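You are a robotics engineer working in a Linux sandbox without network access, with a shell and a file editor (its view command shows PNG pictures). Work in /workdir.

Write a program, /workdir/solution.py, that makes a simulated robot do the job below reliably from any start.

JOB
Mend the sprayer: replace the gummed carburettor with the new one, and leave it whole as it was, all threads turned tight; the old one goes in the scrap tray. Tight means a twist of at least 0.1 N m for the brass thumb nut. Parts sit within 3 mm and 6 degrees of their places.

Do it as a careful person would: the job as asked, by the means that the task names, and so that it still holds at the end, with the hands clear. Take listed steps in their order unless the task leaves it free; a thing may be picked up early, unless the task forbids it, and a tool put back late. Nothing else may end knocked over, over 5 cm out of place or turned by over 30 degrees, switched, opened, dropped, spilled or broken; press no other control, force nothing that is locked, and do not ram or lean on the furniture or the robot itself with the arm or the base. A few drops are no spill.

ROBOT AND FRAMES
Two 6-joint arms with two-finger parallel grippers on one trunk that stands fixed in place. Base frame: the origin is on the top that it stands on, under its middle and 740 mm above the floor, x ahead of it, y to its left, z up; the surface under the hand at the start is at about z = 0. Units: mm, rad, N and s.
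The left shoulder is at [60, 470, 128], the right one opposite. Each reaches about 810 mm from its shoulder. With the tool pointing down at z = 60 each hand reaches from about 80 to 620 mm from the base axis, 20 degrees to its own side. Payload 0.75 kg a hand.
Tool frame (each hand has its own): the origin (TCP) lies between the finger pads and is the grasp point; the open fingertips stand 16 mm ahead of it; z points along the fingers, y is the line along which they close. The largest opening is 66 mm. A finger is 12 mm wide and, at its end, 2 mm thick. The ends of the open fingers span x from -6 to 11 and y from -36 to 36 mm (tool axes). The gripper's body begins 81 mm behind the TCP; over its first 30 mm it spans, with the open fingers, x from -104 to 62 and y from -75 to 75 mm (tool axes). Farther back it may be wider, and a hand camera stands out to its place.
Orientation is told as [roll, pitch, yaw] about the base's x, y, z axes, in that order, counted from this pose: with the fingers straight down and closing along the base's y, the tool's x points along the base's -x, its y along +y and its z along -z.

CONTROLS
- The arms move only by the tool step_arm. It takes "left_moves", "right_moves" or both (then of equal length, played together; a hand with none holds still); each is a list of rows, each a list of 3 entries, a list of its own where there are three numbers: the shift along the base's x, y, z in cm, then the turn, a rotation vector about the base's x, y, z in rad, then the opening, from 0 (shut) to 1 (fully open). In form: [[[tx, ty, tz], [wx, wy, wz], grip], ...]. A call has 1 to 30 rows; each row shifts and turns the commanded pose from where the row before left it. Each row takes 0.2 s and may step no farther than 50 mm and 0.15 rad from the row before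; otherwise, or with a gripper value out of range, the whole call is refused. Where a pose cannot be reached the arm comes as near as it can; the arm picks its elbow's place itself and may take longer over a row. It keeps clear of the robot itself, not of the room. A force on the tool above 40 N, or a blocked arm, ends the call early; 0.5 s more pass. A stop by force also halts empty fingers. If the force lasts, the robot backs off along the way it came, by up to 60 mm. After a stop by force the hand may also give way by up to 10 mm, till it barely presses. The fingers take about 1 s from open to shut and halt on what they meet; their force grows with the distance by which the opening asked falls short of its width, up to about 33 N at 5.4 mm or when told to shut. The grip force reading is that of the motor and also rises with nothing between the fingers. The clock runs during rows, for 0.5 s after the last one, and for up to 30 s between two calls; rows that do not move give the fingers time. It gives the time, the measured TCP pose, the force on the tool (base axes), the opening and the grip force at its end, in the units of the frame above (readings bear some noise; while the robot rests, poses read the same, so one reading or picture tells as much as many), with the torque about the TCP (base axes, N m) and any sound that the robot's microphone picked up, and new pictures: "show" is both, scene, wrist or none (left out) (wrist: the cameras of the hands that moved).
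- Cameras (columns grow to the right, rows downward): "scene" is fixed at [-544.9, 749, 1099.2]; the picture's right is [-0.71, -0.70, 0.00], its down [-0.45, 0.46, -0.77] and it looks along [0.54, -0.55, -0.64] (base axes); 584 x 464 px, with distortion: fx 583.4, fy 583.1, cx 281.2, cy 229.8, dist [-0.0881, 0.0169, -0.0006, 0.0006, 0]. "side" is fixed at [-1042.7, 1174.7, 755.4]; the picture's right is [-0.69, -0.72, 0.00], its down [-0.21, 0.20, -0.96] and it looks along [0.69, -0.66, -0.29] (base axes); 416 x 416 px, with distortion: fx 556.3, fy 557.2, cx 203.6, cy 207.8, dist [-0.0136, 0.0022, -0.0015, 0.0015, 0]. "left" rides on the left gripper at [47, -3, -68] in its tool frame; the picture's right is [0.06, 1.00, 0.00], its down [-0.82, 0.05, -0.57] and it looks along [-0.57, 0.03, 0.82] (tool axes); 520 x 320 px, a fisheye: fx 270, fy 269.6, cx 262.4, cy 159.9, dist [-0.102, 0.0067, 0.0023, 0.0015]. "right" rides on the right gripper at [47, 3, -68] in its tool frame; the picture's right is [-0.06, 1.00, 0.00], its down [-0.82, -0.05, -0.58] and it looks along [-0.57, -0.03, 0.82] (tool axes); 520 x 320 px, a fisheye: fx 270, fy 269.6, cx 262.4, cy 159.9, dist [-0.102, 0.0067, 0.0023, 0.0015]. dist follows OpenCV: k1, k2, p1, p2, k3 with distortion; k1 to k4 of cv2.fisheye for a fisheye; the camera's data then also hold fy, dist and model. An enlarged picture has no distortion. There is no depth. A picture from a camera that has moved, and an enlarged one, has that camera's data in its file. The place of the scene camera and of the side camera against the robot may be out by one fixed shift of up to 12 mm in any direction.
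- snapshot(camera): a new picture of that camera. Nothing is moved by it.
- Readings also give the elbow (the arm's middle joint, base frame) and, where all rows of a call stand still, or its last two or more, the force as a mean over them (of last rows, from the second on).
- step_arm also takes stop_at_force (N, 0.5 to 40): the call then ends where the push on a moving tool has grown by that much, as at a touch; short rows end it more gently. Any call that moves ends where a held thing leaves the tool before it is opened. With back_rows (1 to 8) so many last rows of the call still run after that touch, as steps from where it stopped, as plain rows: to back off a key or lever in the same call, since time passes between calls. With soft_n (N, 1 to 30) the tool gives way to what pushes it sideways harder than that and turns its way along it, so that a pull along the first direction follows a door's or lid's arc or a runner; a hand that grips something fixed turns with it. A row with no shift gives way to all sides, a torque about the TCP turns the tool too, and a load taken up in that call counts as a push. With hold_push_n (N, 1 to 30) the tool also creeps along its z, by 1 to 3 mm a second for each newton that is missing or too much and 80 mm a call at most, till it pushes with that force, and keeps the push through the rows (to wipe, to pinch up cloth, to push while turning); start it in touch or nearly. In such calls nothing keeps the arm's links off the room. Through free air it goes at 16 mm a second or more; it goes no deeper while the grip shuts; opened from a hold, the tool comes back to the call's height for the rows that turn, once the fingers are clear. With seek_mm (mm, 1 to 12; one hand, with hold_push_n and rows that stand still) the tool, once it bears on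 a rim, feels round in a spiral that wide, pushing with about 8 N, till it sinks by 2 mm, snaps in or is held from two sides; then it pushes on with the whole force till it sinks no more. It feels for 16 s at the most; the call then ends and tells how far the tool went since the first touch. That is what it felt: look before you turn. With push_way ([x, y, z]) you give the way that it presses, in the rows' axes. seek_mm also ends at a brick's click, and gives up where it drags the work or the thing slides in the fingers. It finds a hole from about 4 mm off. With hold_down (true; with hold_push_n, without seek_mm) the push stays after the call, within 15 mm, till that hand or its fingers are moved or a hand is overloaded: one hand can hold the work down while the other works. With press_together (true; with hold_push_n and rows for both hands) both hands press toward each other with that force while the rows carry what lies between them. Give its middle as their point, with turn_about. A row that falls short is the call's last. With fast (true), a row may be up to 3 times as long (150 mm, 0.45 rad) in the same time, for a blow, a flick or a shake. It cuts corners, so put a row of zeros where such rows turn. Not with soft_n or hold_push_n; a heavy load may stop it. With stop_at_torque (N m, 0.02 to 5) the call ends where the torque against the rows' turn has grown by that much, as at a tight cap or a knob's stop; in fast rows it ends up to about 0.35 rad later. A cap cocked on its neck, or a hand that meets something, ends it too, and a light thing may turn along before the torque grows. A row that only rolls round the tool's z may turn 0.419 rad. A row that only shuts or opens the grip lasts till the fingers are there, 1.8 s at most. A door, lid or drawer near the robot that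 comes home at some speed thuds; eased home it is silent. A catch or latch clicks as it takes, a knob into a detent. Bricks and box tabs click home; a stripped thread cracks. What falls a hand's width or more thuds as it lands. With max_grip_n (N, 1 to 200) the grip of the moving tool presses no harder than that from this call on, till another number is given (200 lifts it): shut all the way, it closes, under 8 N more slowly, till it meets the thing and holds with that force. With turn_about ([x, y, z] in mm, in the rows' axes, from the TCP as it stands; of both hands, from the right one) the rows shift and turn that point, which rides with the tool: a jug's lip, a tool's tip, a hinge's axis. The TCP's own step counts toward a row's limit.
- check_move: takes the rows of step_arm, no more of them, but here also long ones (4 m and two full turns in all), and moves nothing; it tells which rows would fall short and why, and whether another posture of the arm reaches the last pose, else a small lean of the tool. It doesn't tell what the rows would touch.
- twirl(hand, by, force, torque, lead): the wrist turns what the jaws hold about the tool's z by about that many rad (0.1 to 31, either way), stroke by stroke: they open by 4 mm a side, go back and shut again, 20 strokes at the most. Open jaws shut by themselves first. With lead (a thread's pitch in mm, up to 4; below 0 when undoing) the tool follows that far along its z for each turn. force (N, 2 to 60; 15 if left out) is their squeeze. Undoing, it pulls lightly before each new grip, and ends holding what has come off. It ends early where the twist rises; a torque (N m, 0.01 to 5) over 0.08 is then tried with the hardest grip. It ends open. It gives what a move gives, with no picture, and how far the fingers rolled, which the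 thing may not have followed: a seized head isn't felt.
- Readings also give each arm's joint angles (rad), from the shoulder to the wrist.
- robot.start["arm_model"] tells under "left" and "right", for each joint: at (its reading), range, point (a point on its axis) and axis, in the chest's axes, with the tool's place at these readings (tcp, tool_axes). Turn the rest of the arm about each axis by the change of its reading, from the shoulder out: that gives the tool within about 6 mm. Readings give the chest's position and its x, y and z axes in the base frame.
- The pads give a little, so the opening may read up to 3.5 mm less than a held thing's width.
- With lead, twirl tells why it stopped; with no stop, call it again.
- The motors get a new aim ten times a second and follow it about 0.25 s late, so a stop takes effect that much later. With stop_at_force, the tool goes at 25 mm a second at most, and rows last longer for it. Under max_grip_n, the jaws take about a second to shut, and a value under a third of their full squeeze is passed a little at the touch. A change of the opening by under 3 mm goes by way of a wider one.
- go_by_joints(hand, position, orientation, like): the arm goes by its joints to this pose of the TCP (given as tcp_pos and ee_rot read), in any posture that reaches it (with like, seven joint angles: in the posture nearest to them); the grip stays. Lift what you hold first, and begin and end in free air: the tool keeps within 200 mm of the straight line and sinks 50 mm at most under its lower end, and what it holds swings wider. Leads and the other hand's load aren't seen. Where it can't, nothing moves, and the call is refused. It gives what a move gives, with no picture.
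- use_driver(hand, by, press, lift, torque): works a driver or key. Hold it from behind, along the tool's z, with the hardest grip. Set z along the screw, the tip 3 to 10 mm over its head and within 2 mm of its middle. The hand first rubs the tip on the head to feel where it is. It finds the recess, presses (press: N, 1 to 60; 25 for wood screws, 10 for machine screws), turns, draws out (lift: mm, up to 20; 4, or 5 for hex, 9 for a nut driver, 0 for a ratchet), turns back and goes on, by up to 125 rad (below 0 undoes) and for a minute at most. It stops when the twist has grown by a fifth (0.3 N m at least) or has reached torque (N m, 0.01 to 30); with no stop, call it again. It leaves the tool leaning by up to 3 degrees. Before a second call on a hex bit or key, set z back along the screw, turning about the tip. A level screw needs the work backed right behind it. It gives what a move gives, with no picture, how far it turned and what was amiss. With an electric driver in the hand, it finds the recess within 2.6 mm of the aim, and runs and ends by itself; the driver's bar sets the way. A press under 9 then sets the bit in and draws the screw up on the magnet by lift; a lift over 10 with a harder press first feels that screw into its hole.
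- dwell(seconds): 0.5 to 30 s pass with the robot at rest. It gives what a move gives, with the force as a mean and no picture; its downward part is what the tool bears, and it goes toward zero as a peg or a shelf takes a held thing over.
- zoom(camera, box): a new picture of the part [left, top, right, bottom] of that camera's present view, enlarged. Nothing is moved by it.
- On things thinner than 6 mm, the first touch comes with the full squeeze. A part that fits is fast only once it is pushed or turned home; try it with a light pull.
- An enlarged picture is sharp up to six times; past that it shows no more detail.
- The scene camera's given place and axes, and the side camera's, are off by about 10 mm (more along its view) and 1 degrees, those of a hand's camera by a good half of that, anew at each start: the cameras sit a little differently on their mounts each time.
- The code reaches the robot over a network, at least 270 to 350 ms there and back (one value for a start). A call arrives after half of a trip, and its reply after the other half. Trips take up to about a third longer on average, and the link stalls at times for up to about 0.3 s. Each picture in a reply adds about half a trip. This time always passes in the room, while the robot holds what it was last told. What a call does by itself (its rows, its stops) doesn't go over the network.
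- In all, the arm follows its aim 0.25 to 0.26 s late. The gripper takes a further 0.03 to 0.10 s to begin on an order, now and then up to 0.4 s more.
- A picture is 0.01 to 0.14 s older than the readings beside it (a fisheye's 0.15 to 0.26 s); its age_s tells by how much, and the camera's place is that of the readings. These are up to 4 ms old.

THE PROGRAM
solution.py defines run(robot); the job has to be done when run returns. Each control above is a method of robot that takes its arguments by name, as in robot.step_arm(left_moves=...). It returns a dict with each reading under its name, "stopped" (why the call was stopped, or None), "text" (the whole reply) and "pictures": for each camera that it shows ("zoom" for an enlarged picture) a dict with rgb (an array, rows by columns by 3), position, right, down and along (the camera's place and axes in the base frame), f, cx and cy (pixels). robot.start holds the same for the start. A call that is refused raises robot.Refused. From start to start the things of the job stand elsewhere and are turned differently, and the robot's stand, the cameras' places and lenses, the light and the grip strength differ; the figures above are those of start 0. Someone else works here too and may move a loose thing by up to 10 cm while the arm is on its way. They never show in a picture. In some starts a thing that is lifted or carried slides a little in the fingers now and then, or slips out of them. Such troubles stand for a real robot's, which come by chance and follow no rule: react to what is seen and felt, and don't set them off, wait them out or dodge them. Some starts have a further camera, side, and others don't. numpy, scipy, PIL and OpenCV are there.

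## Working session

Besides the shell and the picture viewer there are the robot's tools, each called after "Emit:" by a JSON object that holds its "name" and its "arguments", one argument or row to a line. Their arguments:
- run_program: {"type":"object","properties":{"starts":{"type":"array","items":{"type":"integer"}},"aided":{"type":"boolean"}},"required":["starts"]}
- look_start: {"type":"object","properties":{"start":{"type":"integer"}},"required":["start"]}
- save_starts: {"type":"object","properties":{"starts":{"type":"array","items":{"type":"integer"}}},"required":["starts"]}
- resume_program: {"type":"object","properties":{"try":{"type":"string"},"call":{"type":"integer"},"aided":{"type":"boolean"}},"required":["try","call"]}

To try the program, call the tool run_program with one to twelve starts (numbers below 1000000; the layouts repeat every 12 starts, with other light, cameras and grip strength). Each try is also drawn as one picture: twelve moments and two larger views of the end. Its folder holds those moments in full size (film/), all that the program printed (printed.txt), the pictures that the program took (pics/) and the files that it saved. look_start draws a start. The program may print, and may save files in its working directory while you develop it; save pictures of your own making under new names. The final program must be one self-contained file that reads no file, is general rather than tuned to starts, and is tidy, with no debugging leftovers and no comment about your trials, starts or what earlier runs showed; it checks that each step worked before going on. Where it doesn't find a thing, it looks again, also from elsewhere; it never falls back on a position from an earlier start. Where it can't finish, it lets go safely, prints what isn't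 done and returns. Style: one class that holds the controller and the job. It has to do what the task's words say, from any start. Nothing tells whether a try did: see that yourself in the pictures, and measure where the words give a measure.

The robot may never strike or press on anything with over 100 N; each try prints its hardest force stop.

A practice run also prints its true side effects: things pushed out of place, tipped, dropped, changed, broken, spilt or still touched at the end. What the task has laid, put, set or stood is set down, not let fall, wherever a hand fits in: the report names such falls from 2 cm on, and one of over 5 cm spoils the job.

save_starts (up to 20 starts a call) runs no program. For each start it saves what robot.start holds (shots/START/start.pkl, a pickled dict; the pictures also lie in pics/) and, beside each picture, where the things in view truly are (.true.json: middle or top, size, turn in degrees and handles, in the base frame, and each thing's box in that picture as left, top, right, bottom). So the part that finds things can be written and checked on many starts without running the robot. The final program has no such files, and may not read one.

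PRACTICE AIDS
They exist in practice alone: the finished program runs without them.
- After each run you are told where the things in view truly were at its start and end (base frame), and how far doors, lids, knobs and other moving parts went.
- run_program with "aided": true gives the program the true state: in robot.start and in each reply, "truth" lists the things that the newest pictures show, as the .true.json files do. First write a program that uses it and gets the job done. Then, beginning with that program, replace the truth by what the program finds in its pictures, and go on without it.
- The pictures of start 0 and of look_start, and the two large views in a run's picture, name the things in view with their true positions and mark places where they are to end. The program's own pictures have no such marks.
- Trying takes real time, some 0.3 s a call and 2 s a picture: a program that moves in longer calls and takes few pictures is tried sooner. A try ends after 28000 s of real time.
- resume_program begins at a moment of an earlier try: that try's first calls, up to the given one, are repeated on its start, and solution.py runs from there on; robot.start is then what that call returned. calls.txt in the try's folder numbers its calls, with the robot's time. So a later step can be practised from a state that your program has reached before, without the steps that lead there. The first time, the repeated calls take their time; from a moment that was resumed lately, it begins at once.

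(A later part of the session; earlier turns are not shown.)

```bash
cd /workdir; sed -n 860,1230p prog.py
```

```text
        self.set_down(nut, self.free_spot(nut))
        raise RuntimeError("the nut does not take the thread")

    def run_down(self, nut):
        """Turns the nut in till the twist grows, at half the pace where it may seat."""
        hand = self.main
        if apart(self.tool(hand), self.engine() @ nut.seat) > 5 or self.tool(hand)[2, 3] > NUT_Z + 35:
            self.reach_for(nut, lambda: self.over_nut(nut, 1, 2))
        for stroke in range(8):
            self.wind_back(nut, 1)
            if stroke in (1, 4):
                self.aim(hand, self.over_nut(nut, 1, 2.5), 0.8, 2)
            self.grasp(hand, nut.grasps[0], NUT_GRIP)
            if self.play(hand, self.roll(hand, STROKE, 0.41 if 0 < stroke < 4 else 0.2), stop_at_torque=0.12):
                return

    def tighten(self, nut):
        """Turns the seated nut on in small steps; tells whether the twist gets TIGHT above the wrist's friction."""
        hand = self.main

        def step():
            self.play(hand, self.roll(hand, 0.06))
            return self.now[hand + "_ft_torque"][2]

        self.wind_back(nut, 1)
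        self.aim(hand, self.over_nut(nut, 1, 2), 0.8, 2)
        idle = np.mean([step() for _ in range(5)][1:])
        self.grasp(hand, nut.grasps[0], NUT_GRIP)
        firm = 0
        for _ in range(16):
            firm += step() - idle > TIGHT
            if firm == 3:
                break
        self.play(hand, [36])
        return firm == 3

    # ------------------------------------------------------------ taking and putting

    def load(self, hand):
        return next((part for part in self.parts if part.at == hand), None)

    def holds(self, hand, within=5):
        return abs(self.opening(hand) - self.hold[hand].width) < within

    def height(self, part):
        return (self.tool(part.at) @ part.T)[2, 3]

    def lose(self, part):
        part.at, part.T = "lost", lying(part, self.tool(part.at) @ part.T)

    def fetch(self, hand, part):
        """Gets the part into that hand; where it lies awkwardly, either hand first moves it to a better place.

        A lost part that turns up where it is meant to go is left there.
        """
        enough = 0.5 * ROOM
        for _ in range(10):
            if part.at == "lost":
                self.seek(part)
            if part.at == ("tray" if part is self.old else "engine"):
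                return
            if part.at == hand and self.serves(part, self.hold[hand]):
                return
            if part.at in SIDE:
                self.set_down(part, self.free_spot(part, hand))
                enough = 0
            elif part.at == "engine":
                self.take_off(part)
            else:
                ways = [(*self.best_grasp(hand, part, part.T, serving=True), hand)]
                if ways[0][0] < enough:
                    ways += [(*self.best_grasp(h, part, part.T), h) for h in (hand, OTHER[hand])]
                self.pick_up(part, *max(ways, key=lambda way: way[0]))
        raise RuntimeError(f"the {part.name} cannot be got hold of")

    def grasp(self, hand, grasp, force=200):
        self.hold[hand] = grasp
        self.play(hand, [0], max_grip_n=force)
        if not self.holds(hand, 3):
            raise RuntimeError(f"the fingers close to {self.opening(hand):.0f} mm instead of {grasp.width:.0f}")

    def release(self, part, at):
        hand = part.at
        part.at, part.T = at, lying(part, self.tool(hand) @ part.T)
        self.play(hand, [self.hold[hand].jaws])

    def check_hold(self, part):
        """Measures how the part lies midway between the fingers: it can slide along them and turn about their line."""
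        hand = part.at
        if not self.holds(hand):
            raise RuntimeError(f"the {part.name} has left the fingers")
        view = self.look(hand, load=False)
        part.T[1, 3] = 0
        A = np.array([untwist(inv(part.T) @ twist(e) @ part.T) for e in np.eye(6) * 1e-4]).T / 1e-4
        spread = A @ sigmas(2.5, 0.3, 2.5, 0.015, 0.05, 0.02) @ A.T
        shape, rated = part.shape(), []
        for sunk in (0,) if part.kind == "nut" else (0, 5, 10, 15):
            expected = inv(self.eye(hand)) @ part.T @ pose((0, 0, -sunk))
            found = best_fit(view, [expected] + slide(view, expected, shape, 24), shape, expected, spread)
            rated.append((worth(found) - 0.004 * sunk, found))
        best = max(rated, key=lambda r: r[0])[1]
        if best.score > 0.45:
            part.T = self.eye(hand) @ best.T

    def reach_for(self, part, goal):
        """Brings the open fingers round a part on the engine; goal() is the tool's pose by the newest belief."""
        hand = self.main
        self.grip[hand] = part.grasps[0].jaws / JAWS
        self.travel(hand, raised(goal(), 262 - goal()[2, 3]))
        if not self.confirms(lambda: self.inspect(hand)):
            raise RuntimeError("the engine's top does not look as expected")
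        self.close_in(hand, part, goal())

    def close_in(self, hand, part, goal):
        self.go(hand, raised(goal, part.height + 8))
        self.aim(hand, raised(goal, part.height), 0.8, 4)
        self.right_up(hand, goal, 8)
        left = self.tool(hand)[2, 3] - goal[2, 3]
        for short in (4, 0, 0, 0):
            self.play(hand, steps((0, 0, short - left), pace=3), stop_at_force=12)
            before, left = left, self.tool(hand)[2, 3] - goal[2, 3]
            if left < 1.5 or (not short and 0.5 * before < left < 4):
                return
        raise RuntimeError(f"the fingers are held up over the {part.name}")

    def take_off(self, part):
        hand = self.main
        if part.kind == "nut":
            self.reach_for(part, lambda: self.over_nut(part, -1))
            self.unscrew(part)
            part.at, part.T = hand, pose((0, 0, 18), DOWN)
        else:
            grasp = min(part.grasps[:2], key=lambda g: abs(joints(hand, self.engine(NUT_Z) @ g.T)[5]))
            self.reach_for(part, lambda: self.engine() @ part.seat @ grasp.T)
            self.grasp(hand, grasp)
            part.at, part.T = hand, inv(self.tool(hand)) @ self.engine() @ part.seat
        self.play(hand, steps((0, 0, STUD_TIP + 12 - self.height(part)), pace=5))
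        self.rise(hand, 246 + part.T[2, 3])
        self.check_hold(part)

    def pick_up(self, part, room, grasp, hand):
        """Takes a part from the bench; where it lies elsewhere than thought, it only notes that."""
        if room < -8:
            part.at = "lost"
            raise RuntimeError(f"there is no room for a hand at the {part.name}")
        self.grip[hand] = grasp.jaws / JAWS
        self.travel(hand, self.hover(hand, part.T @ grasp.T))
        before = part.T
        view = self.look(hand)
        if not (self.find(part, [view], before, 130) and self.measure(part, view)):
            self.mistaken.append(part.T)
            part.at, part.T = "lost", before
            return
        if apart(part.T, before) > 15 or abs(wrap(yaw_of(part.T) - yaw_of(before))) > 0.3:
            return
        self.go(hand, raised(part.T @ grasp.T, part.height + 14))
        if not self.measure(part, self.look(hand)):
            return self.rise(hand, HOVER + 30)
        self.close_in(hand, part, part.T @ grasp.T)
        self.grasp(hand, grasp)
        self.mistaken.clear()
        part.at, part.T = hand, inv(self.tool(hand)) @ part.T
        self.rise(hand, self.tool(hand)[2, 3] + 24, 8)
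        self.rise(hand, HOVER)
        self.check_hold(part)

    def set_down(self, part, spot):
        hand = part.at
        self.travel(hand, self.hover(hand, spot @ inv(part.T)))
        self.check_hold(part)
        self.go(hand, raised(spot, 42) @ inv(part.T))
        self.aim(hand, raised(spot, 36) @ inv(part.T), 2.5, 6)
        self.right_up(hand, spot @ inv(part.T), 10)
        if self.lower(part, spot[2, 3] + max(TIPS - part.T[2, 3], 0)) > 6:
            self.check_hold(part)
        if min(self.height(part), self.tool(hand)[2, 3] - TIPS) > spot[2, 3] + 7.5:
            self.taken.append(spot)
            if part is self.old:
                self.tray.at = "lost"
            raise RuntimeError(f"something is in the way under the {part.name}")
        self.release(part, "bench")
        self.rise(hand, HOVER + 20)
        if part is self.old:
            self.note_scrapped(hand)

    def note_scrapped(self, hand):
        """Looks whether the old carburettor lies in the tray."""
        if self.in_tray() and not self.stays(self.tray, self.look(hand)):
            self.seek(self.tray)
        if self.in_tray():
            self.old.at = "tray"

    def in_tray(self):
        return (abs(carry(inv(self.tray.T), self.old.T[:3, 3])[:2]) < (52, 42)).all()

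    def lower(self, part, z, force=7, touch=True):
        """Lowers a held part to the height z, and on till it bears; tells how far above z it has stopped."""
        hand = part.at
        for _ in range(4):
            before = self.height(part)
            if touch and before > z + 12:
                self.play(hand, steps((0, 0, z + 7 - before), pace=4), stop_at_force=12)
            if not touch or self.height(part) < z + 12:
                self.play(hand, steps((0, 0, z - self.height(part) - 14 * touch), pace=1.3), stop_at_force=force)
            if self.height(part) < z + 2 or self.height(part) > before - 1:
                break
        return self.height(part) - z

    # ------------------------------------------------------------ choosing grasps, spots and ways

    def obstacles(self, but=None):
        boxes = list(ROBOT)
        if self.main:
            top = 220 if any(nut.at == "engine" for nut in self.nuts) else STUD_TIP
            on = [b for part in self.parts if part.at == "engine" and part is not but for b in placed(part.seat, part.boxes)]
            boxes += placed(self.engine(), ENGINE + on + [box(-30, 30, -18, 18, 0, CARB_Z), box(-25, 25, -3, 3, 0, top)])
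        return boxes + [b for thing in self.things if thing.at == "bench" and thing is not but for b in placed(thing.T, thing.boxes)]

    def reaches(self, hand, T, slack=0.0):
        q = joints(hand, T)
        q = q - joint_error(q, self.errors(hand))
        return bool((q > LEAST + slack).all() and (q < MOST - slack).all())

    def eased(self, hand, T):
        """T, leant about the TCP as far as it takes to keep the upper arm off a wall at the bench's end."""
        x, y = unit(T[:2, 3] - shoulder(hand)[:2])
        leant = T
        for _ in range(40):
            if overhang(joints(hand, leant)) < self.edge[hand]:
                break
            leant = pose(T[:3, 3], twist((0, 0, 0, -0.02 * y, 0.02 * x, 0))[:3, :3] @ leant[:3, :3])
        return leant

    def ceiling(self, hand, T, z):
        """T raised to the height z, or as near to it as the arm gets with ease."""
        while z > T[2, 3] and not self.reaches(hand, self.eased(hand, raised(T, z - T[2, 3])), self.slack):
            z -= 6
        return self.eased(hand, raised(T, max(z - T[2, 3], 0)))

    def hover(self, hand, T):
        return self.ceiling(hand, T, T[2, 3] + HOVER)

    def rooms(self, hand, poses, boxes, opening, load=()):
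        """At each pose of the tool, the least gap between the boxes and the arm with the boxes that it carries."""
        held = np.concatenate([np.zeros((0, 3))] + [skin(b) for b in load])
        balls = [arm_balls(hand, T, opening, joints(hand, T)) for T in poses]
        P = np.concatenate([np.r_[centres, carry(T, held)] for T, (centres, _) in zip(poses, balls)])
        gaps = np.minimum(distance(boxes, P), self.edge[hand] + 15 + SIDE[hand] * P[:, 1])
        return (gaps.reshape(len(poses), -1) - np.r_[balls[0][1], np.zeros(len(held))]).min(1)

    def shaft(self, hand, T, boxes, opening, load=()):
        """The room on the way straight down to T."""
        poses = [T] + [self.eased(hand, raised(T, dz)) for dz in (25, 50, 80)]
        if overhang(joints(hand, T)) > self.edge[hand] + 5 or not all(self.reaches(hand, T) for T in poses):
            return -999.0
        return self.rooms(hand, poses, boxes, opening, load).min()

    def serves(self, part, grasp):
        """Whether the part can be fitted with that grasp."""
        return grasp.handy and (part is not self.new or self.reaches(self.main, self.engine(250) @ grasp.T))

    def best_grasp(self, hand, part, T, serving=False):
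        """The room that the best grasp of the part at T leaves, and that grasp."""
        boxes, here = self.obstacles(part), joints(hand, self.reading(hand))[5]
        rated = []
        for grasp in part.grasps:
            if not serving or self.serves(part, grasp):
                room = min(self.shaft(hand, T @ grasp.T, boxes, grasp.jaws), ROOM)
                bother = 16 * np.arccos(-grasp.T[2, 2]) + 0.3 * abs(joints(hand, T @ grasp.T)[5] - here)
                bother += 0.1 * abs(grasp.T[0, 3]) + 3 * max(6 - room, 0)
                rated.append((room - bother, room, grasp))
        return max(rated, key=lambda r: r[0])[1:]

    def tray_spot(self, hand, part, held):
        """The room at the best place in the tray for a part held like that, and that place."""
        boxes = self.obstacles(part)
        rated = []
        for x, y in ((0, 0), (14, 0), (-14, 0), (0, 8), (0, -8)):
            for turn in angles(12):
                spot = self.tray.T @ level(x, y, 4, turn)
                tool = spot @ inv(held)
                room = min(self.shaft(hand, tool, boxes, JAWS, placed(held, part.boxes)), ROOM)
                bother = 0.2 * np.hypot(x, y) + 0.5 * abs(joints(hand, tool)[5] - joints(hand, self.reading(hand))[5])
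                rated.append((room - bother, room, spot))
        return max(rated, key=lambda r: r[0])[1:]

    def free_spot(self, part, taker=None):
        """A bare piece of the bench with room to put the held part down, and for the taker to pick it up."""
        hand = part.at
        boxes, held = self.obstacles(), placed(part.T, part.boxes)
        xy = ground(self.engine()[:2, 3], 330, 5)
        other = plan(self.overview, "other", xy, 0)
        size = 2 * int(max(np.linalg.norm(skin(b)[:, :2], axis=1).max() for b in part.boxes) / 5) + 5
        bare, foreign, around = (cv2.blur(np.float32(cells), (n, n), borderType=cv2.BORDER_CONSTANT)[::3, ::3].ravel()
                                 for cells, n in ((other < 0, size), (other > 0.5, size), (other > 0.5, size + 16)))
        xy = xy[::3, ::3].reshape(-1, 2)
        cost = 0.6 * np.linalg.norm(xy - self.engine()[:2, 3], axis=1) + 400 * (1 - bare) + 1500 * around
        cost += 1e4 * ((bare < 0.5) | (foreign > 0.06) | (xy[:, 0] < 2.5 * size - 40))
        for h in {hand, taker or hand}:
            reach = np.linalg.norm(xy - shoulder(h)[:2], axis=1)
            cost += abs(reach - np.clip(reach, 260, 400)) + 1e4 * ((reach > 580) | (reach < 180))
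        near = [(thing.T, 115 if thing is self.tray else 70) for thing in self.things[:-1] if thing.at == "bench"]
        for T, least in near + [(T, 70) for T in self.taken]:
            gap = np.linalg.norm(xy - T[:2, 3], axis=1) - least
            cost += np.maximum(50 - gap, 0) * 2 + 1e4 * (gap < 0)
        here = joints(hand, self.reading(hand))[5]
        best = (0.0, None)
        for i in np.argsort(cost)[:min((cost < 1e4).sum(), 120)]:
            spots = [level(*xy[i], 0, turn) for turn in angles(12)]
            for spot in sorted(spots, key=lambda S: abs(joints(hand, S @ inv(part.T))[5] - here)):
                room = self.shaft(hand, spot @ inv(part.T), boxes, self.hold[hand].jaws, held)
                if taker and room > best[0]:
                    room = min(room, self.best_grasp(taker, part, spot, serving=True)[0])
                if room > best[0]:
                    best = (room, spot)
                if room >= (ROOM if taker else 2.5 * ROOM):
                    return spot
        if best[1] is None:
            raise RuntimeError(f"there is no free place for the {part.name}")
        return best[1]

    def way(self, hand, start, goal, cruise, turn, bow):
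        """Tool poses that go up to the cruising height, across in an arc that bows sideways, and down to the goal."""
        leans = [rotvec(rz(-heading(T)) @ T[:3, :3] @ DOWN) for T in (start, goal)]
        d = goal[:3, 3] - start[:3, 3]
        aside = bow * unit(np.array([-d[1], d[0], 0]))
        poses = [start]
        for s in np.linspace(0, 1, int(max((np.linalg.norm(d) + 2 * abs(bow)) / 27, abs(turn) / 0.135)) + 2):
            lean = Rotation.from_rotvec(leans[0] * (1 - s) + leans[1] * s).as_matrix()
            T = pose(start[:3, 3] + s * d + np.sin(np.pi * s) * aside, rz(heading(start) + s * turn) @ lean @ DOWN)
            poses.append(self.ceiling(hand, raised(T, min(start[2, 3], goal[2, 3], 110) - T[2, 3]), max(T[2, 3], cruise)))
        return poses + [goal]

    def travel(self, hand, goal):
        """Takes the hand to the goal by the lowest way that leaves room, with the other hand out of the way."""
        if apart(self.tool(OTHER[hand]), self.home(OTHER[hand])) > 40:
            self.rest(OTHER[hand])
        self.follow(hand, goal)

    def follow(self, hand, goal):
        start, part = self.tool(hand), self.load(hand)
        boxes, held = self.obstacles(), placed(part.T, part.boxes) if part else ()
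        opening = max(self.opening(hand), self.grip[hand] * JAWS)
        first, last = self.rooms(hand, [start, goal], boxes, opening, held)
        a, b = joints(hand, start), joints(hand, goal)
        turn = SIDE[hand] * (b[0] - a[0] - b[5] + a[5])
        turn += wrap(heading(goal) - heading(start) - turn)
        best = (-999.0, None)
        for bow, cruise in product((0, 60, -60, 130, -130), (0, 150, 210, 280, 330)):
            poses = self.way(hand, start, goal, cruise, turn, bow)
            rooms = self.rooms(hand, poses, boxes, opening, held)
            if rooms.min() > min(first, last, 5) - 3 and all(self.reaches(hand, T) for T in poses[2:-1]):
                needs = [min(1.3 * ROOM, first + 0.2 * apart(T, start), last + 0.2 * apart(T, goal)) for T in poses]
                best = max(best, ((rooms - needs).min(), poses), key=lambda r: r[0])
                if best[0] > -3:
                    break
        if best[1] is None:
            raise RuntimeError("there is no free way for the hand")
        read = [self.as_read(hand, T) for T in best[1]]
        self.play(hand, [step for A, B in zip(read, read[1:]) if np.linalg.norm(A - B) > 1e-3
                         for step in steps(*between(A, B), pace=32)])

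    @staticmethod
    def home(hand):
        return downward(300, -410 * SIDE[hand], 325)

    def rest(self, hand):
        self.follow(hand, self.home(hand))

    # ------------------------------------------------------------ moving
```

```bash
cd /workdir; sed -n 1230,1562p prog.py
```

```text
    def play(self, hand, moves, **options):
        """Plays shifts and turns, or, for a plain number, sets the jaws; tells whether an asked-for stop ended it."""
        for i in range(0, len(moves), 30):
            rows, told = [], self.told[hand]
            for move in moves[i:i + 30]:
                if np.isscalar(move):
                    self.grip[hand], move = move / JAWS, np.zeros((2, 3))
                rows.append([(move[0] / 10).tolist(), move[1].tolist(), float(self.grip[hand])])
                told = Rotation.from_rotvec(move[1]).as_matrix() @ told
            self.now = self.robot.step_arm(**{hand + "_moves": rows}, **options)
            stopped = self.now["stopped"]
            if "out of reach" in self.now["text"]:
                stopped, self.slack = "the arm cannot follow", self.slack + SLACK / 2
            felt = bool(stopped) and "stop_at_force" in options and "changed by" in stopped
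            self.told[hand] = told if felt or not stopped else self.reading(hand)[:3, :3]
            if felt or (stopped and "stop_at_torque" in options and "torque" in stopped):
                return True
            if stopped and "upper arm" in stopped:
                self.edge[hand] = overhang(joints(hand, self.tool(hand))) - 15
            if stopped:
                raise RuntimeError(stopped)
        return False

    def gap(self, hand, T):
        return between(self.reading(hand), self.as_read(hand, self.eased(hand, T)))

    def go(self, hand, T):
        self.play(hand, steps(*self.gap(hand, T), pace=18))

    def rise(self, hand, z, pace=25):
        here = self.tool(hand)
        lift, turn = between(here, self.ceiling(hand, here, z))
        if lift[2] > 3:
            self.play(hand, steps(lift, turn, pace))

    def right_up(self, hand, T, height):
        """Takes out, on the way down to that height over T, any lean that the tool needs higher up."""
        if np.linalg.norm(between(self.tool(hand), T)[1]) > 0.06:
            self.play(hand, steps(*self.gap(hand, raised(T, height)), pace=3), stop_at_force=12)

    def aim(self, hand, T, within, height=3):
        """Brings the tool to T from above, so that the joints' friction is the same as on the way down that follows."""
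        up = np.array([0, 0, 10.0])
        for k in range(8):
            d, w = self.gap(hand, T)
            near = np.linalg.norm(d[:2]) < within + 0.05 * k and abs(d[2]) < height
            if k and near and np.linalg.norm(w) < 0.015 * (1 + within):
                return
            gain = 1.0 if k < 2 else 0.8
            self.play(hand, steps(gain * d + up, gain * w, 12) + steps(-up, pace=2.5))

    def line_up(self, hand, T, within):
        """Brings the tool just over T, where its load meets a stud, in two stages so that it does not dip that far."""
        self.go(hand, raised(T, 20))
        self.aim(hand, raised(T, 8), within, 4)

    # ------------------------------------------------------------ where the hands are

    def reading(self, hand):
        e = self.now[hand + "_ee_rot"]
        return pose(self.now[hand + "_tcp_pos"], rz(e[2]) @ ry(e[1]) @ rx(e[0]) @ DOWN)

    def opening(self, hand):
        return self.now[hand + "_opening"]

    def errors(self, hand, belief=None):
        belief = self.belief if belief is None else belief
        return belief[:15] if hand == "left" else belief[15:30]

    def tool(self, hand):
        q = joints(hand, self.reading(hand))
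        return forward(hand, q + joint_error(q, self.errors(hand)))

    def as_read(self, hand, T):
        true = q = joints(hand, T)
        for _ in range(3):
            q = true - joint_error(q, self.errors(hand))
        return forward(hand, q)

    def eye(self, hand, belief=None):
        return twist(self.errors(hand, belief)[9:]) @ self.mount[hand]

    def camera(self, view, belief=None):
        q = view.joints + joint_error(view.joints, self.errors(view.hand, belief))
        return forward(view.hand, q) @ self.eye(view.hand, belief)

    def engine(self, z=0.0, belief=None):
        x, y, yaw = (self.belief if belief is None else belief)[30:]
        return level(x, y, z, yaw)

    # ------------------------------------------------------------ seeing

    def find_mount(self, hand, picture):
        """Finds where the hand's camera sits from how it sees the fingers; tells how well they match."""
        view = make_view(picture)
        given = inv(self.reading(hand)) @ view.pose
        shape = finger_shape(self.opening(hand))
        P, D = shape[0].lines[::2, :3], shape[0].lines[::2, 3:]
        _, n = edge_pixels(view, inv(given), P, D)
        s = np.arange(-15, 15.1, 1.5)
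        shifts = np.stack(np.meshgrid(s, s, s), -1).reshape(-1, 3)
        grey = cv2.GaussianBlur(view.tone[..., 2], (0, 0), 1.3)
        uv = project(view, carry(inv(given), P - shifts[:, None]))
        score = np.tanh(abs(sample(grey, uv + 2.5 * n) - sample(grey, uv - 2.5 * n)) * 1.5).mean(1)
        fits = []
        for _ in range(4):
            shift = shifts[score.argmax()]
            score[np.linalg.norm(shifts - shift, axis=1) < 3] = 0
            T = inv(pose(shift) @ given)
            fits.append(fit(view, T, shape, T, sigmas(5, 5, 5, 0.02, 0.02, 0.02)))
        best = max(fits, key=lambda f: f.score)
        self.mount[hand] = inv(best.T)
        return best.score

    def paint(self, camera, view):
        """Gives the view its colours; the bench has the commonest tint between the two arms' feet."""
        uv, seen = lookup(view, ground((120, 0), 400, 8)[:, 32:68], 0)
        tints = sample(view.tone, uv)[seen]
        counts = np.histogram2d(tints[:, 0], tints[:, 1], 120, [[-1.2, 1.2]] * 2)[0]
        self.tints[camera] = self.tints.get(camera, 0) + cv2.GaussianBlur(counts, (0, 0), 1.5)
        view.colours = colours(view, np.array(divmod(self.tints[camera].argmax(), 120)) * 0.02 - 1.19)
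        return view

    def look(self, hand, load=True):
        """A new picture of that hand's camera, blind where the fingers and their load are."""
        view = make_view(self.robot.snapshot(camera=hand)["pictures"][hand])
        view.hand, view.joints = hand, joints(hand, self.reading(hand))
        view.pose = self.camera(view)
        view.blind = finger_mask(view, self.eye(hand), self.opening(hand))
        rows, columns = np.indices(view.blind.shape)
        view.blind |= np.hypot(columns - view.c[0], rows - view.c[1]) > 0.93 * view.f[0]
        part = self.load(hand)
        if part and load:
            view.blind |= covered(view, placed(self.tool(hand) @ part.T, part.boxes))
        return self.paint(hand, view)

    def unmasked(self, views, but=None):
        """The views by the newest belief, blind where they show a known thing other than that one."""
        views = [SimpleNamespace(**{**vars(view), "pose": self.camera(view)}) for view in views]
        for view in views:
            view.blind = view.blind | covered(view, self.obstacles(but))
        return views

    def find(self, thing, views, near, radius):
        """Looks for a thing on the bench by its colours."""
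        cell = 8 if thing is self.leaflet else 4 if thing is self.tray else 2.5
        for T, score in search(self.unmasked(views, thing), thing.pattern, near[:2, 3], radius, cell, thing.turns):
            if score > 0.3 and all(apart(T, wrong) > 18 for wrong in self.mistaken):
                if thing.kind == "shell" and abs(wrap(yaw_of(T) - yaw_of(near))) > np.pi / 2:
                    T = T @ level(0, 0, 0, np.pi)
                thing.at, thing.T = "bench", T
                return True
        thing.at, thing.T = "lost", near
        return False

    def stays(self, tray, view):
        """Whether as much of the tray as the view shows is where it was; if not, it counts as lost."""
        views, xy = self.unmasked([view], tray), tray.T[:2, 3]
        there = search(views, tray.pattern, xy, 13, 4, yaw_of(tray.T) + np.array([-0.13, 0, 0.13]))[0][1]
        if there < max(0.8 * search(views, tray.pattern, xy, 130, 4, tray.turns)[0][1], 0.08):
            tray.at = "lost"
        return tray.at == "bench"

    def locate(self, view, shape, where, fixed, least=0.55):
        """Finds shape near where(belief), learns the arm's errors from it and returns its pose, or None.

        Of a thing that is not fixed, only its height and that it lies level tell about the arm.
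        """
        def expected(belief):
            return inv(self.camera(view, belief)) @ where(belief)

        T0 = expected(self.belief)
        J = np.array([untwist(inv(T0) @ expected(self.belief + e)) for e in np.eye(33) * 1e-5]).T / 1e-5
        spread = J @ self.spread @ J.T + sigmas(0.4, 0.4, 0.6, 0.006, 0.006, 0.006)
        prior = spread if fixed else spread + sigmas(4, 4, 0, 0, 0, 0.12)
        depth = np.linalg.norm(T0[:3, 3])
        reach = np.clip(2.5 * np.sqrt(prior[0, 0] + prior[1, 1]) * view.f[0] / depth, 8, 40)
        turn, near = np.sqrt(prior[5, 5]), np.sqrt(prior[2, 2]) / depth
        turns = np.linspace(-2, 2, 2 * min(int(turn / 0.04), 4) + 1) * turn if turn > 0.04 else [0]
        scales = 1 + np.array([-1, 0, 1]) * near if near > 0.03 else [1]
        starts = [T0] + slide(view, T0, shape, int(reach), turns, scales)[:3]
        best = best_fit(view, starts, shape, T0, prior)
        if best.score < least:
            return None
        if not fixed:
            spread = spread + sigmas(100, 100, 0, 0, 0, 3)
        weight = np.linalg.inv(spread + np.linalg.inv(best.information + np.eye(6) * 1e-6))
        self.belief = self.belief + self.spread @ J.T @ np.linalg.solve(spread, untwist(inv(T0) @ best.T))
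        self.spread = self.spread - self.spread @ J.T @ weight @ J @ self.spread
        return self.camera(view) @ best.T

    def measure(self, part, view):
        """Finds the exact place of a part that lies on the bench."""
        T = self.locate(view, part.shape(), lambda _: part.T, False)
        if T is not None:
            part.T = lying(part, T)
        return T is not None

    def inspect(self, hand, view=None):
        """Checks that the engine's top holds the parts that it should, and notes again where it is."""
        on = [part for part in self.parts if part.at == "engine"]
        flat = [part for part in on if part.kind != "nut"]
        top = flat[-1].seat[2, 3] + flat[-1].height if flat else CARB_Z
        shape = flat[-1].shape(-flat[-1].height) if flat else flange_shape(0)
        shape += [solid for nut in self.nuts if nut.at == "engine" for solid in nut.shape(0, nut.seat[0, 3])]
        shape += stud_shape(0, STUD_TIP - top)
        self.spread[30:, 30:] += sigmas(0.3, 0.3, 0.003)
        return self.locate(view or self.look(hand), shape, lambda belief: self.engine(top, belief), True) is not None

    def sits(self, part, within=2):
        """Whether the part is seen that close over its seat."""
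        view = self.look(self.main)
        seat = inv(view.pose) @ self.engine() @ part.seat
        spread = sigmas(0.7, 0.7, within, 0.01, 0.01, 0.01)
        best = best_fit(view, [seat @ level(0, 0, z) for z in np.arange(0, within, 3)], part.shape(), seat, spread)
        return best.score > 0.5 and abs((inv(seat) @ best.T)[2, 3]) < within

    def confirms(self, check):
        """Whether check() holds, seen from here or else with the wrist rolled aside."""
        if check():
            return True
        hand = self.main
        turn = np.copysign(1.0, -SIDE[hand] * joints(hand, self.reading(hand))[5])
        self.play(hand, self.roll(hand, turn))
        seen = check()
        self.play(hand, self.roll(hand, -turn))
        return seen

    def look_around(self, hand, place):
        """Six pictures in a circle, from over a place."""
        views = []
        out = place[:2, 3] - shoulder(hand)[:2]
        turns = np.linspace(-2.6, 2.6, 6) * (1 if joints(hand, self.reading(hand))[5] * SIDE[hand] > 0 else -1)
        self.travel(hand, downward(*place[:3, 3], np.arctan2(out[1], out[0]) + turns[0]))
        views.append(self.look(hand))
        for turn in np.diff(turns):
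            self.play(hand, self.roll(hand, -turn))
            views.append(self.look(hand))
        return views

    def lookout(self, hand, T, short=0.0):
        """A pose high over T, or as near to that as the hand gets at this height, clear of the robot's post."""
        out = np.array([max(T[0, 3], 90), T[1, 3]]) - shoulder(hand)[:2]
        xy = shoulder(hand)[:2] + unit(out) * np.clip(np.linalg.norm(out) - short, 310, 435)
        return downward(*xy, 315, np.arctan2(out[1], out[0]))

    def find_engine(self, hand, guess):
        self.travel(hand, self.lookout(hand, guess, 50))
        view = self.look(hand)
        for T, score in search([view], ENGINE_TOP, guess[:2, 3], 130, 2.5, angles(24, np.pi)):
            if self.main is None:
                self.belief[30:] = *T[:2, 3], yaw_of(T)
                self.spread[30:, 30:] = sigmas(25, 25, 0.15)
            if score > 0.35 and self.inspect(hand, view):
                self.glimpses[hand] = view
                return True
        return False

    def guesses(self):
        """Places where the engine may stand: by the fixed cameras, then by the hands' own."""
        middle = np.array([200.0, 0.0])
        views = [self.paint(camera, make_view(picture))
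                 for camera, picture in self.robot.start["pictures"].items() if camera not in SIDE]
        found = [search([view], ENGINE_FAR, middle, 400, 6, angles(24))[0] for view in views]
        yield from (T for T, _ in sorted(found, key=lambda f: -f[1]))
        for hand in SIDE:
            for view in self.look_around(hand, self.lookout(hand, level(*middle, 0))):
                T, score = search([view], ENGINE_TOP, middle, 300, 2.5, angles(24, np.pi))[0]
                if score > 0.35:
                    yield T

    def survey(self):
        """Finds the engine with both hands' cameras, then looks round the bench from above it."""
        if self.main is None:
            for hand in SIDE:
                self.find_mount(hand, self.robot.start["pictures"][hand])
            for guess in self.guesses():
                if self.find_engine("left" if guess[1, 3] < 0 else "right", guess):
                    break
            else:
                raise RuntimeError("the engine is not found")
            self.main = "left" if self.engine()[1, 3] > 0 else "right"
        if not self.find_engine(self.main, self.engine()):
            raise RuntimeError("the engine is not seen again")
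        views = self.look_around(self.main, self.lookout(self.main, self.engine()))
        for view in views:
            self.inspect(self.main, view)
        for view in views:
            view.pose = self.camera(view)
        self.belief[32] = yaw_of(search(views, COWL, self.engine()[:2, 3], 6, 3, self.belief[32] + angles(2))[0][0])
        views += self.glimpses.values()
        for thing in (self.leaflet, self.tray, self.new):
            self.find(thing, views, self.engine(), 450)
        self.overview = self.unmasked(views)
        for hand in SIDE:
            self.find_edge(hand)
        for thing in (self.tray, self.new):
            if thing.at == "lost":
                self.seek(thing)

    def find_edge(self, hand):
        """Notes how far the bench goes on beyond that arm's foot."""
        ys = np.arange(FOOT, 665, 6)
        xy = np.stack(np.meshgrid(np.arange(170, 330, 8.0), -SIDE[hand] * ys), -1)
        bare = plan(self.overview, "other", xy, 0).mean(1) < -0.3
        self.edge[hand] = ys[max(np.cumprod(bare).sum() - 7, 0)]

    def on_studs(self, part):
        """Looks whether a part that was lost over the engine has come down on the studs."""
        if apart(part.T, self.engine()) > 60:
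            return False
        hand = self.main
        self.travel(hand, self.wound(self.engine(262), 0))
        part.at = "engine"
        if not (self.inspect(hand) and self.sits(part, THREAD + 2 if part.kind == "nut" else 2)):
            part.at = "lost"
        return part.at == "engine"

    def seek(self, thing):
        """Looks for a lost thing: on its seat, round its last place, then all over the bench."""
        if any(thing is part for part in self.parts) and self.on_studs(thing):
            return
        nearer = min(SIDE, key=lambda h: np.linalg.norm(thing.T[:2, 3] - shoulder(h)[:2]))
        for hand, place, radius in ((nearer, thing.T, 200), (self.main, self.engine(), 450), (OTHER[self.main], self.engine(), 450)):
            if self.find(thing, self.look_around(hand, self.lookout(hand, place)), thing.T, radius):
                return
        self.mistaken.clear()
        raise RuntimeError(f"the {thing.name} is not found")


def run(robot):
    Mechanic(robot).work()
```

```bash
cd /workdir; diff dev/prog_v6.py prog.py | head -330; cat dev/edlib.py; cat dev/t22.py; cat dev/drop0.py
```

```text
227c227
<     The first solid of a shape may have play: it can lie that far aside against the others.
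---
>     A shape is a list of solids. Its first one may have play: it can lie that far aside against the others.
232a233
>     heights = np.arange(z0 + step / 2, z1, step) if "side" in edges else []
234,235c235,236
<         polygon=polygon, lines=np.concatenate(lines), play=play,
<         heights=np.arange(z0 + step / 2, z1, step) if "side" in edges else [],
---
>         lines=np.concatenate(lines), play=play,
>         corners=np.reshape([[*corner, z, 0, 0, 1] for corner in polygon for z in heights], (len(n), -1, 6)),
240,242c241,243
< def nudged(solid, d):
<     return SimpleNamespace(polygon=solid.polygon + d, lines=solid.lines + [*d, 0, 0, 0, 0], heights=solid.heights,
<                            normals=solid.normals, offsets=solid.offsets + solid.normals[:, :2] @ d)
---
> def moved(shape, T):
>     def shifted(lines):
>         return np.concatenate([carry(T, lines[..., :3]), lines[..., 3:] @ T[:3, :3].T], -1)
243a245,247
>     return [SimpleNamespace(lines=shifted(s.lines), play=s.play, corners=shifted(s.corners),
>                             normals=s.normals @ T[:3, :3].T, offsets=s.offsets - s.normals @ inv(T)[:3, 3])
>             for s in shape]
245,246d248
< def wire(lines):
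<     return SimpleNamespace(polygon=None, lines=lines, heights=[])
248,249c250
< 
< def hidden(solid, eye, P, grow=-0.05):
---
> def hidden(solid, eye, P):
251,252d251
<     if solid.polygon is None:
<         return np.zeros(len(P), bool)
254c253
<     t = (solid.offsets + grow - solid.normals @ eye) / np.where(rate == 0, 1e-9, rate)
---
>     t = (solid.offsets - 0.05 - solid.normals @ eye) / np.where(rate == 0, 1e-9, rate)
261a261
>     solids = [s for s in shape if s.normals is not None]
263,267c263,265
<     for s in shape:
<         if len(s.heights):
<             facing = s.normals[:-2] @ eye > s.offsets[:-2]
<             for corner in s.polygon[facing != np.roll(facing, 1)]:
<                 lines.append(np.array([[*corner, z, 0, 0, 1] for z in s.heights]))
---
>     for s in solids:
>         facing = s.normals[:-2] @ eye > s.offsets[:-2]
>         lines.append(s.corners[facing != np.roll(facing, 1)].reshape(-1, 6))
273c271
<     for s in shape:
---
>     for s in solids:
352c350
<             fits.append(fit(view, best.T, [nudged(shape[0], d)] + shape[1:], prior, spread, (4, 2, 2)))
---
>             fits.append(fit(view, best.T, moved(shape[:1], level(*d, 0)) + shape[1:], prior, spread, (4, 2, 2)))
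374c372
<     return [wire(np.r_[lines, lines * [1, -1, 1, 1, -1, 1]])]
---
>     return [SimpleNamespace(lines=np.r_[lines, lines * [1, -1, 1, 1, -1, 1]], normals=None)]
428,429c426,427
< def search(views, pattern, centre, radius, cell, turns):
<     """The four best level poses of a pattern within radius of centre, each with its score (1 at best).
---
> def search(views, pattern, centre, radius, cell, turns, floor=0.0):
>     """The four best level poses of a pattern on a floor within radius of centre, each with its score (1 at best).
436c434
<     plans = [plan(views, colour, xy, z) for colour, z, *_ in pattern]
---
>     plans = [plan(views, colour, xy, floor + z) for colour, z, *_ in pattern]
454c452
<         found.append((level(*xy[i], 0, turned[i]), best[i] / sum(abs(layer[4]) for layer in pattern)))
---
>         found.append((level(*xy[i], floor, turned[i]), best[i] / sum(abs(layer[4]) for layer in pattern)))
525c523
< THREAD = 6.0
---
> THREAD, TRAY_FLOOR = 6.0, 4.0
532,558c530,539
< def nut_shape(z=0.0, x=0.0):
<     return [prism(circle(9.6, (x, 0)), z + 3, z + 14.6, "top side", step=1.5)]
< 
< 
< def cover_shape(z=0.0):
<     slots = [rounded(3, 30, 1.45, (x, 0)) for x in (-8.1, -2.7, 2.7, 8.1)]
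<     return [prism(rounded(76, 56, 7.5), z, z + 20, marks=slots + holes(3.35))]
< 
< 
< def housing_shape(z=0.0):
<     foam = prism(rounded(66, 46, 4.2), z + 3.5, z + 24.5, "top side", marks=holes(4.4), play=1.8)
<     return [foam, prism(rounded(76, 56, 7.5), z, z + 12)]
< 
< 
< def carb_shape(z=0.0):
<     return [prism(rounded(57, 31.9, 5.8), z, z + 30, marks=holes(3.35) + [circle(7.5)], step=1.5),
<             prism(rounded(31, 4, 0.1, (0, -18)), z + 2, z + 28, ""),
<             prism(circle(8.5, (0, -25)), z + 7, z + 23, "")]
< 
< 
< def flange_shape(z):
<     return [prism(rounded(60, 36, 7), z - 8, z, "top", marks=[circle(7.5)], step=1.5)]
< 
< 
< def stud_shape(z, length):
<     return [prism(hole, z, z + length - 1.2, "top side", step=1.2) for hole in holes(2.5)]
< 
---
> NUT = [prism(circle(9.6), 3, 14.6, "top side", step=1.5)]
> UPTURNED_NUT = [prism(circle(9.6), 0.4, 11.6, step=1.5),
>                 prism(circle(6.4), 11.6, 15, "top side", marks=[circle(2.7)], step=1.5)]
> SLOTS = [rounded(3, 30, 1.45, (x, 0)) for x in (-8.1, -2.7, 2.7, 8.1)]
> COVER = [prism(rounded(76, 56, 7.5), 0, 20, marks=SLOTS + holes(3.35))]
> HOUSING = [prism(rounded(66, 46, 4.2), 3.5, 24.5, "top side", marks=holes(4.4), play=1.8),
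>            prism(rounded(76, 56, 7.5), 0, 12)]
> CARB = [prism(rounded(57, 31.9, 5.8), 0, 30, marks=holes(3.35) + [circle(7.5)], step=1.5),
>         prism(rounded(31, 4, 0.1, (0, -18)), 2, 28, ""), prism(circle(8.5, (0, -25)), 7, 23, "")]
> FLANGE = [prism(rounded(60, 36, 7), -8, 0, "top", marks=[circle(7.5)], step=1.5)]
574c555
<                             width=width, jaws=min(width + 22, JAWS), handy=handy)
---
>                             width=width, jaws=min(width + 22, JAWS), handy=handy, then=None)
577a559,580
> def tipping(yaws, form, frame):
>     """Ways to take a nut aslant; put down aslant the other way, it rests in the form that has that frame."""
>     return [SimpleNamespace(**{**vars(grasp), "T": pose((0, 0, 9), rz(yaw) @ ry(np.pi / 4)) @ grasp.T,
>                                "then": (form, level(0, 0, 0, yaw) @ frame)})
>             for yaw in yaws for grasp in grasps(18.3, -3.5, angles(2), handy=True)]
> 
> 
> def nut_forms():
>     """The ways in which a nut can rest: upright, on its side with its cap toward +x, and upside down."""
>     to_side, to_upright = pose((-9.3, 0, 6), ry(np.pi / 2)), pose((-9, 0, 9.3), ry(np.pi / 2))
>     upright = dict(shape=NUT, turns=[0.0], height=15,
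>                    grasps=grasps(18.3, 4, angles(12), handy=True, back=1) + grasps(18.3, 5, angles(12), (0.4, -0.4)))
>     side = dict(shape=moved(UPTURNED_NUT, inv(to_side)), turns=angles(24), height=19,
>                 grasps=tipping([0], upright, to_upright) + grasps(18.3, 5, angles(2), (0, 0.4, -0.4)))
>     upturned = dict(shape=UPTURNED_NUT, turns=[0.0], height=15,
>                     grasps=tipping(angles(12), side, to_side) + grasps(18.3, 4, angles(12), (0, 0.4, -0.4)))
>     return [upright, side, upturned]
> 
> 
> NUT_FORMS = nut_forms()
> 
> 
580,583c583,584
<         name="thumb nut", kind="nut", at="engine", seat=level(x, 0, NUT_Z), shape=nut_shape, turns=[0.0], height=15,
<         boxes=[box(-3, 3, -3, 3, 7, 8, 7)],
<         pattern=[("brass", 14, circle(9.5), 8, 1), ("other", 10, circle(11), 10, 1)],
<         grasps=grasps(18.3, 4, angles(12), handy=True, back=1) + grasps(18.3, 5, angles(12), (0.4, -0.4)))
---
>         name="thumb nut", kind="nut", at="engine", seat=level(x, 0, NUT_Z), boxes=[box(-3, 3, -3, 3, 7, 8, 7)],
>         pattern=[("brass", 14, circle(9.5), 8, 1), ("other", 10, circle(11), 10, 1)], **NUT_FORMS[0])
597c598
<     return make_shell("filter cover", COVER_Z, cover_shape, 20, 12.5, 4.5, pattern)
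---
>     return make_shell("filter cover", COVER_Z, COVER, 20, 12.5, 4.5, pattern)
602c603
<     return make_shell("filter housing with its foam", HOUSING_Z, housing_shape, 24.5, 0, 1.0, pattern)
---
>     return make_shell("filter housing with its foam", HOUSING_Z, HOUSING, 24.5, 0, 1.0, pattern)
607c608
<         name=name, kind="carb", at=at, seat=level(0, 0, CARB_Z), shape=carb_shape, turns=angles(36),
---
>         name=name, kind="carb", at=at, seat=level(0, 0, CARB_Z), shape=CARB, turns=angles(36),
631,635d631
< 
< 
< def lying(part, T):
<     """The pose of the part on the bench under T."""
<     return level(*T[:2, 3], 0, yaw_of(T) if len(part.turns) > 1 else 0)
s=open('/workdir/prog.py').read()
def rep(a,b,n=1):
    global s
    assert s.count(a)==n,(s.count(a),a)
    s=s.replace(a,b)
def between(a,b,new):
    global s
    assert s.count(a)==1,(s.count(a),a)
    i=s.index(a);j=s.index(b,i);s=s[:i]+new+s[j:]
def save():
    compile(s,'prog.py','exec');open('/workdir/prog.py','w').write(s)
from t21 import *
import prog
def size_up(view,c,forms):
    out=[]
    for form in forms:
        best=None
        for turn in form['turns']:
            T=inv(view.pose)@level(*c,turn);sh=form['shape']
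            f=fit(view,slide(view,T,sh,14)[0],sh,T,sigmas(4,4,1.5,.015,.015,.2))
            if best is None or worth(f)>worth(best):best=f;best.turn=turn
        best.n=len(outline(view,best.T,sh)[0]);out.append(best)
    return out
if __name__=='__main__':
  import time
  ims=[]
  for r in recs():
    for k,d in enumerate(r['close']):
        v=view(d);e=r['truth'][0];c=np.array(e['centre']);c[2]=204 if c[2]>200 else 0
        if e['centre'][2]==16:continue
        T,s=search([prog.SimpleNamespace(**vars(v),colours=colours(v,np.array([-.3,.25])))],make_nut(0).pattern[:1],c[:2],20,2.5,[0],c[2])[0]
        t=time.time();o=size_up(v,T[:3,3],NUT_FORMS)
        print(r['run'],k,e['tilt'],'%.2f'%s,' | '.join('%.2f d%4.1f n%3d'%(f.score,f.doubt,f.n) for f in o),'%.1fs'%(time.time()-t))
        if e['tilt']==90:
            f=o[1];im=cv2.resize(v.rgb,None,fx=4,fy=4,interpolation=cv2.INTER_CUBIC);P,_=outline(v,f.T,NUT_FORMS[1]['shape'])
            uv=(project(v,carry(f.T,P))+.5)*4-.5
            for p in uv:cv2.circle(im,(int(round(p[0])),int(round(p[1]))),1,(0,255,0),-1)
            u,w=uv.mean(0).astype(int);ims.append((r['run'],cv2.copyMakeBorder(im,140,140,140,140,0)[w:w+280,u:u+280,::-1]))
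  sheet(ims,5,280)
# lets each part of the stack go at a random row of its way from the engine; no recovery; logs where it lies
import dbg2,zlib
from dbg2 import *
class Dropper:
    def __init__(s,r):s.r=r;s.at=None
    def __getattr__(s,n):return getattr(s.r,n)
    def step_arm(s,**k):
        key=[x for x in k if x.endswith('_moves')][0]
        if s.at is not None:
            rows=k[key];n=min(s.at,len(rows)-1);k[key]=rows[:n]+[[rows[n][0],rows[n][1],s.jaws/66]];s.at=None
            s.owner.now=s.r.step_arm(**k);h=key[:-6];s.owner.grip[h]=s.jaws/66;s.owner.told[h]=s.owner.reading(h)[:3,:3]
            raise RuntimeError('dropped')
        return s.r.step_arm(**k)
class D(Dbg):
    def work(s):
        s.robot=Dropper(s.robot);s.robot.owner=s
        rng=np.random.default_rng(zlib.crc32(str(s.now['left_tcp_pos']).encode()))
        s.persist('find the sprayer',s.survey);h=s.main
        for i,p in enumerate([*s.nuts,s.cover,s.housing,s.old]):
            try:
                s.take_off(p);spot=s.free_spot(p)
                s.robot.at=int(rng.integers(1,9));s.robot.jaws=min(s.opening(h)+12,66)
                try:s.follow(h,s.hover(h,spot@inv(p.T)))
                except RuntimeError as e:
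                    if str(e)!='dropped':raise
                T=s.tool(h)@p.T;s.recover();p.at='gone'
                views=s.look_around(h,s.lookout(h,s.engine()))
                r=s.robot.snapshot(camera='scene')
                print('DROP',i,p.name,'from',carry(inv(s.engine()),T[:3,3]).round().tolist())
                pickle.dump(dict(i=i,T=T,engine=s.engine(),views=[{k:v for k,v in vars(v).items() if k in('rgb','f','c','dist','pose','joints','hand')} for v in views],truth=r.get('truth'),calls=s.robot.calls),open('drop%d.pkl'%i,'wb'))
            except RuntimeError as e:
                print('END',i,e);s.recover();break
```

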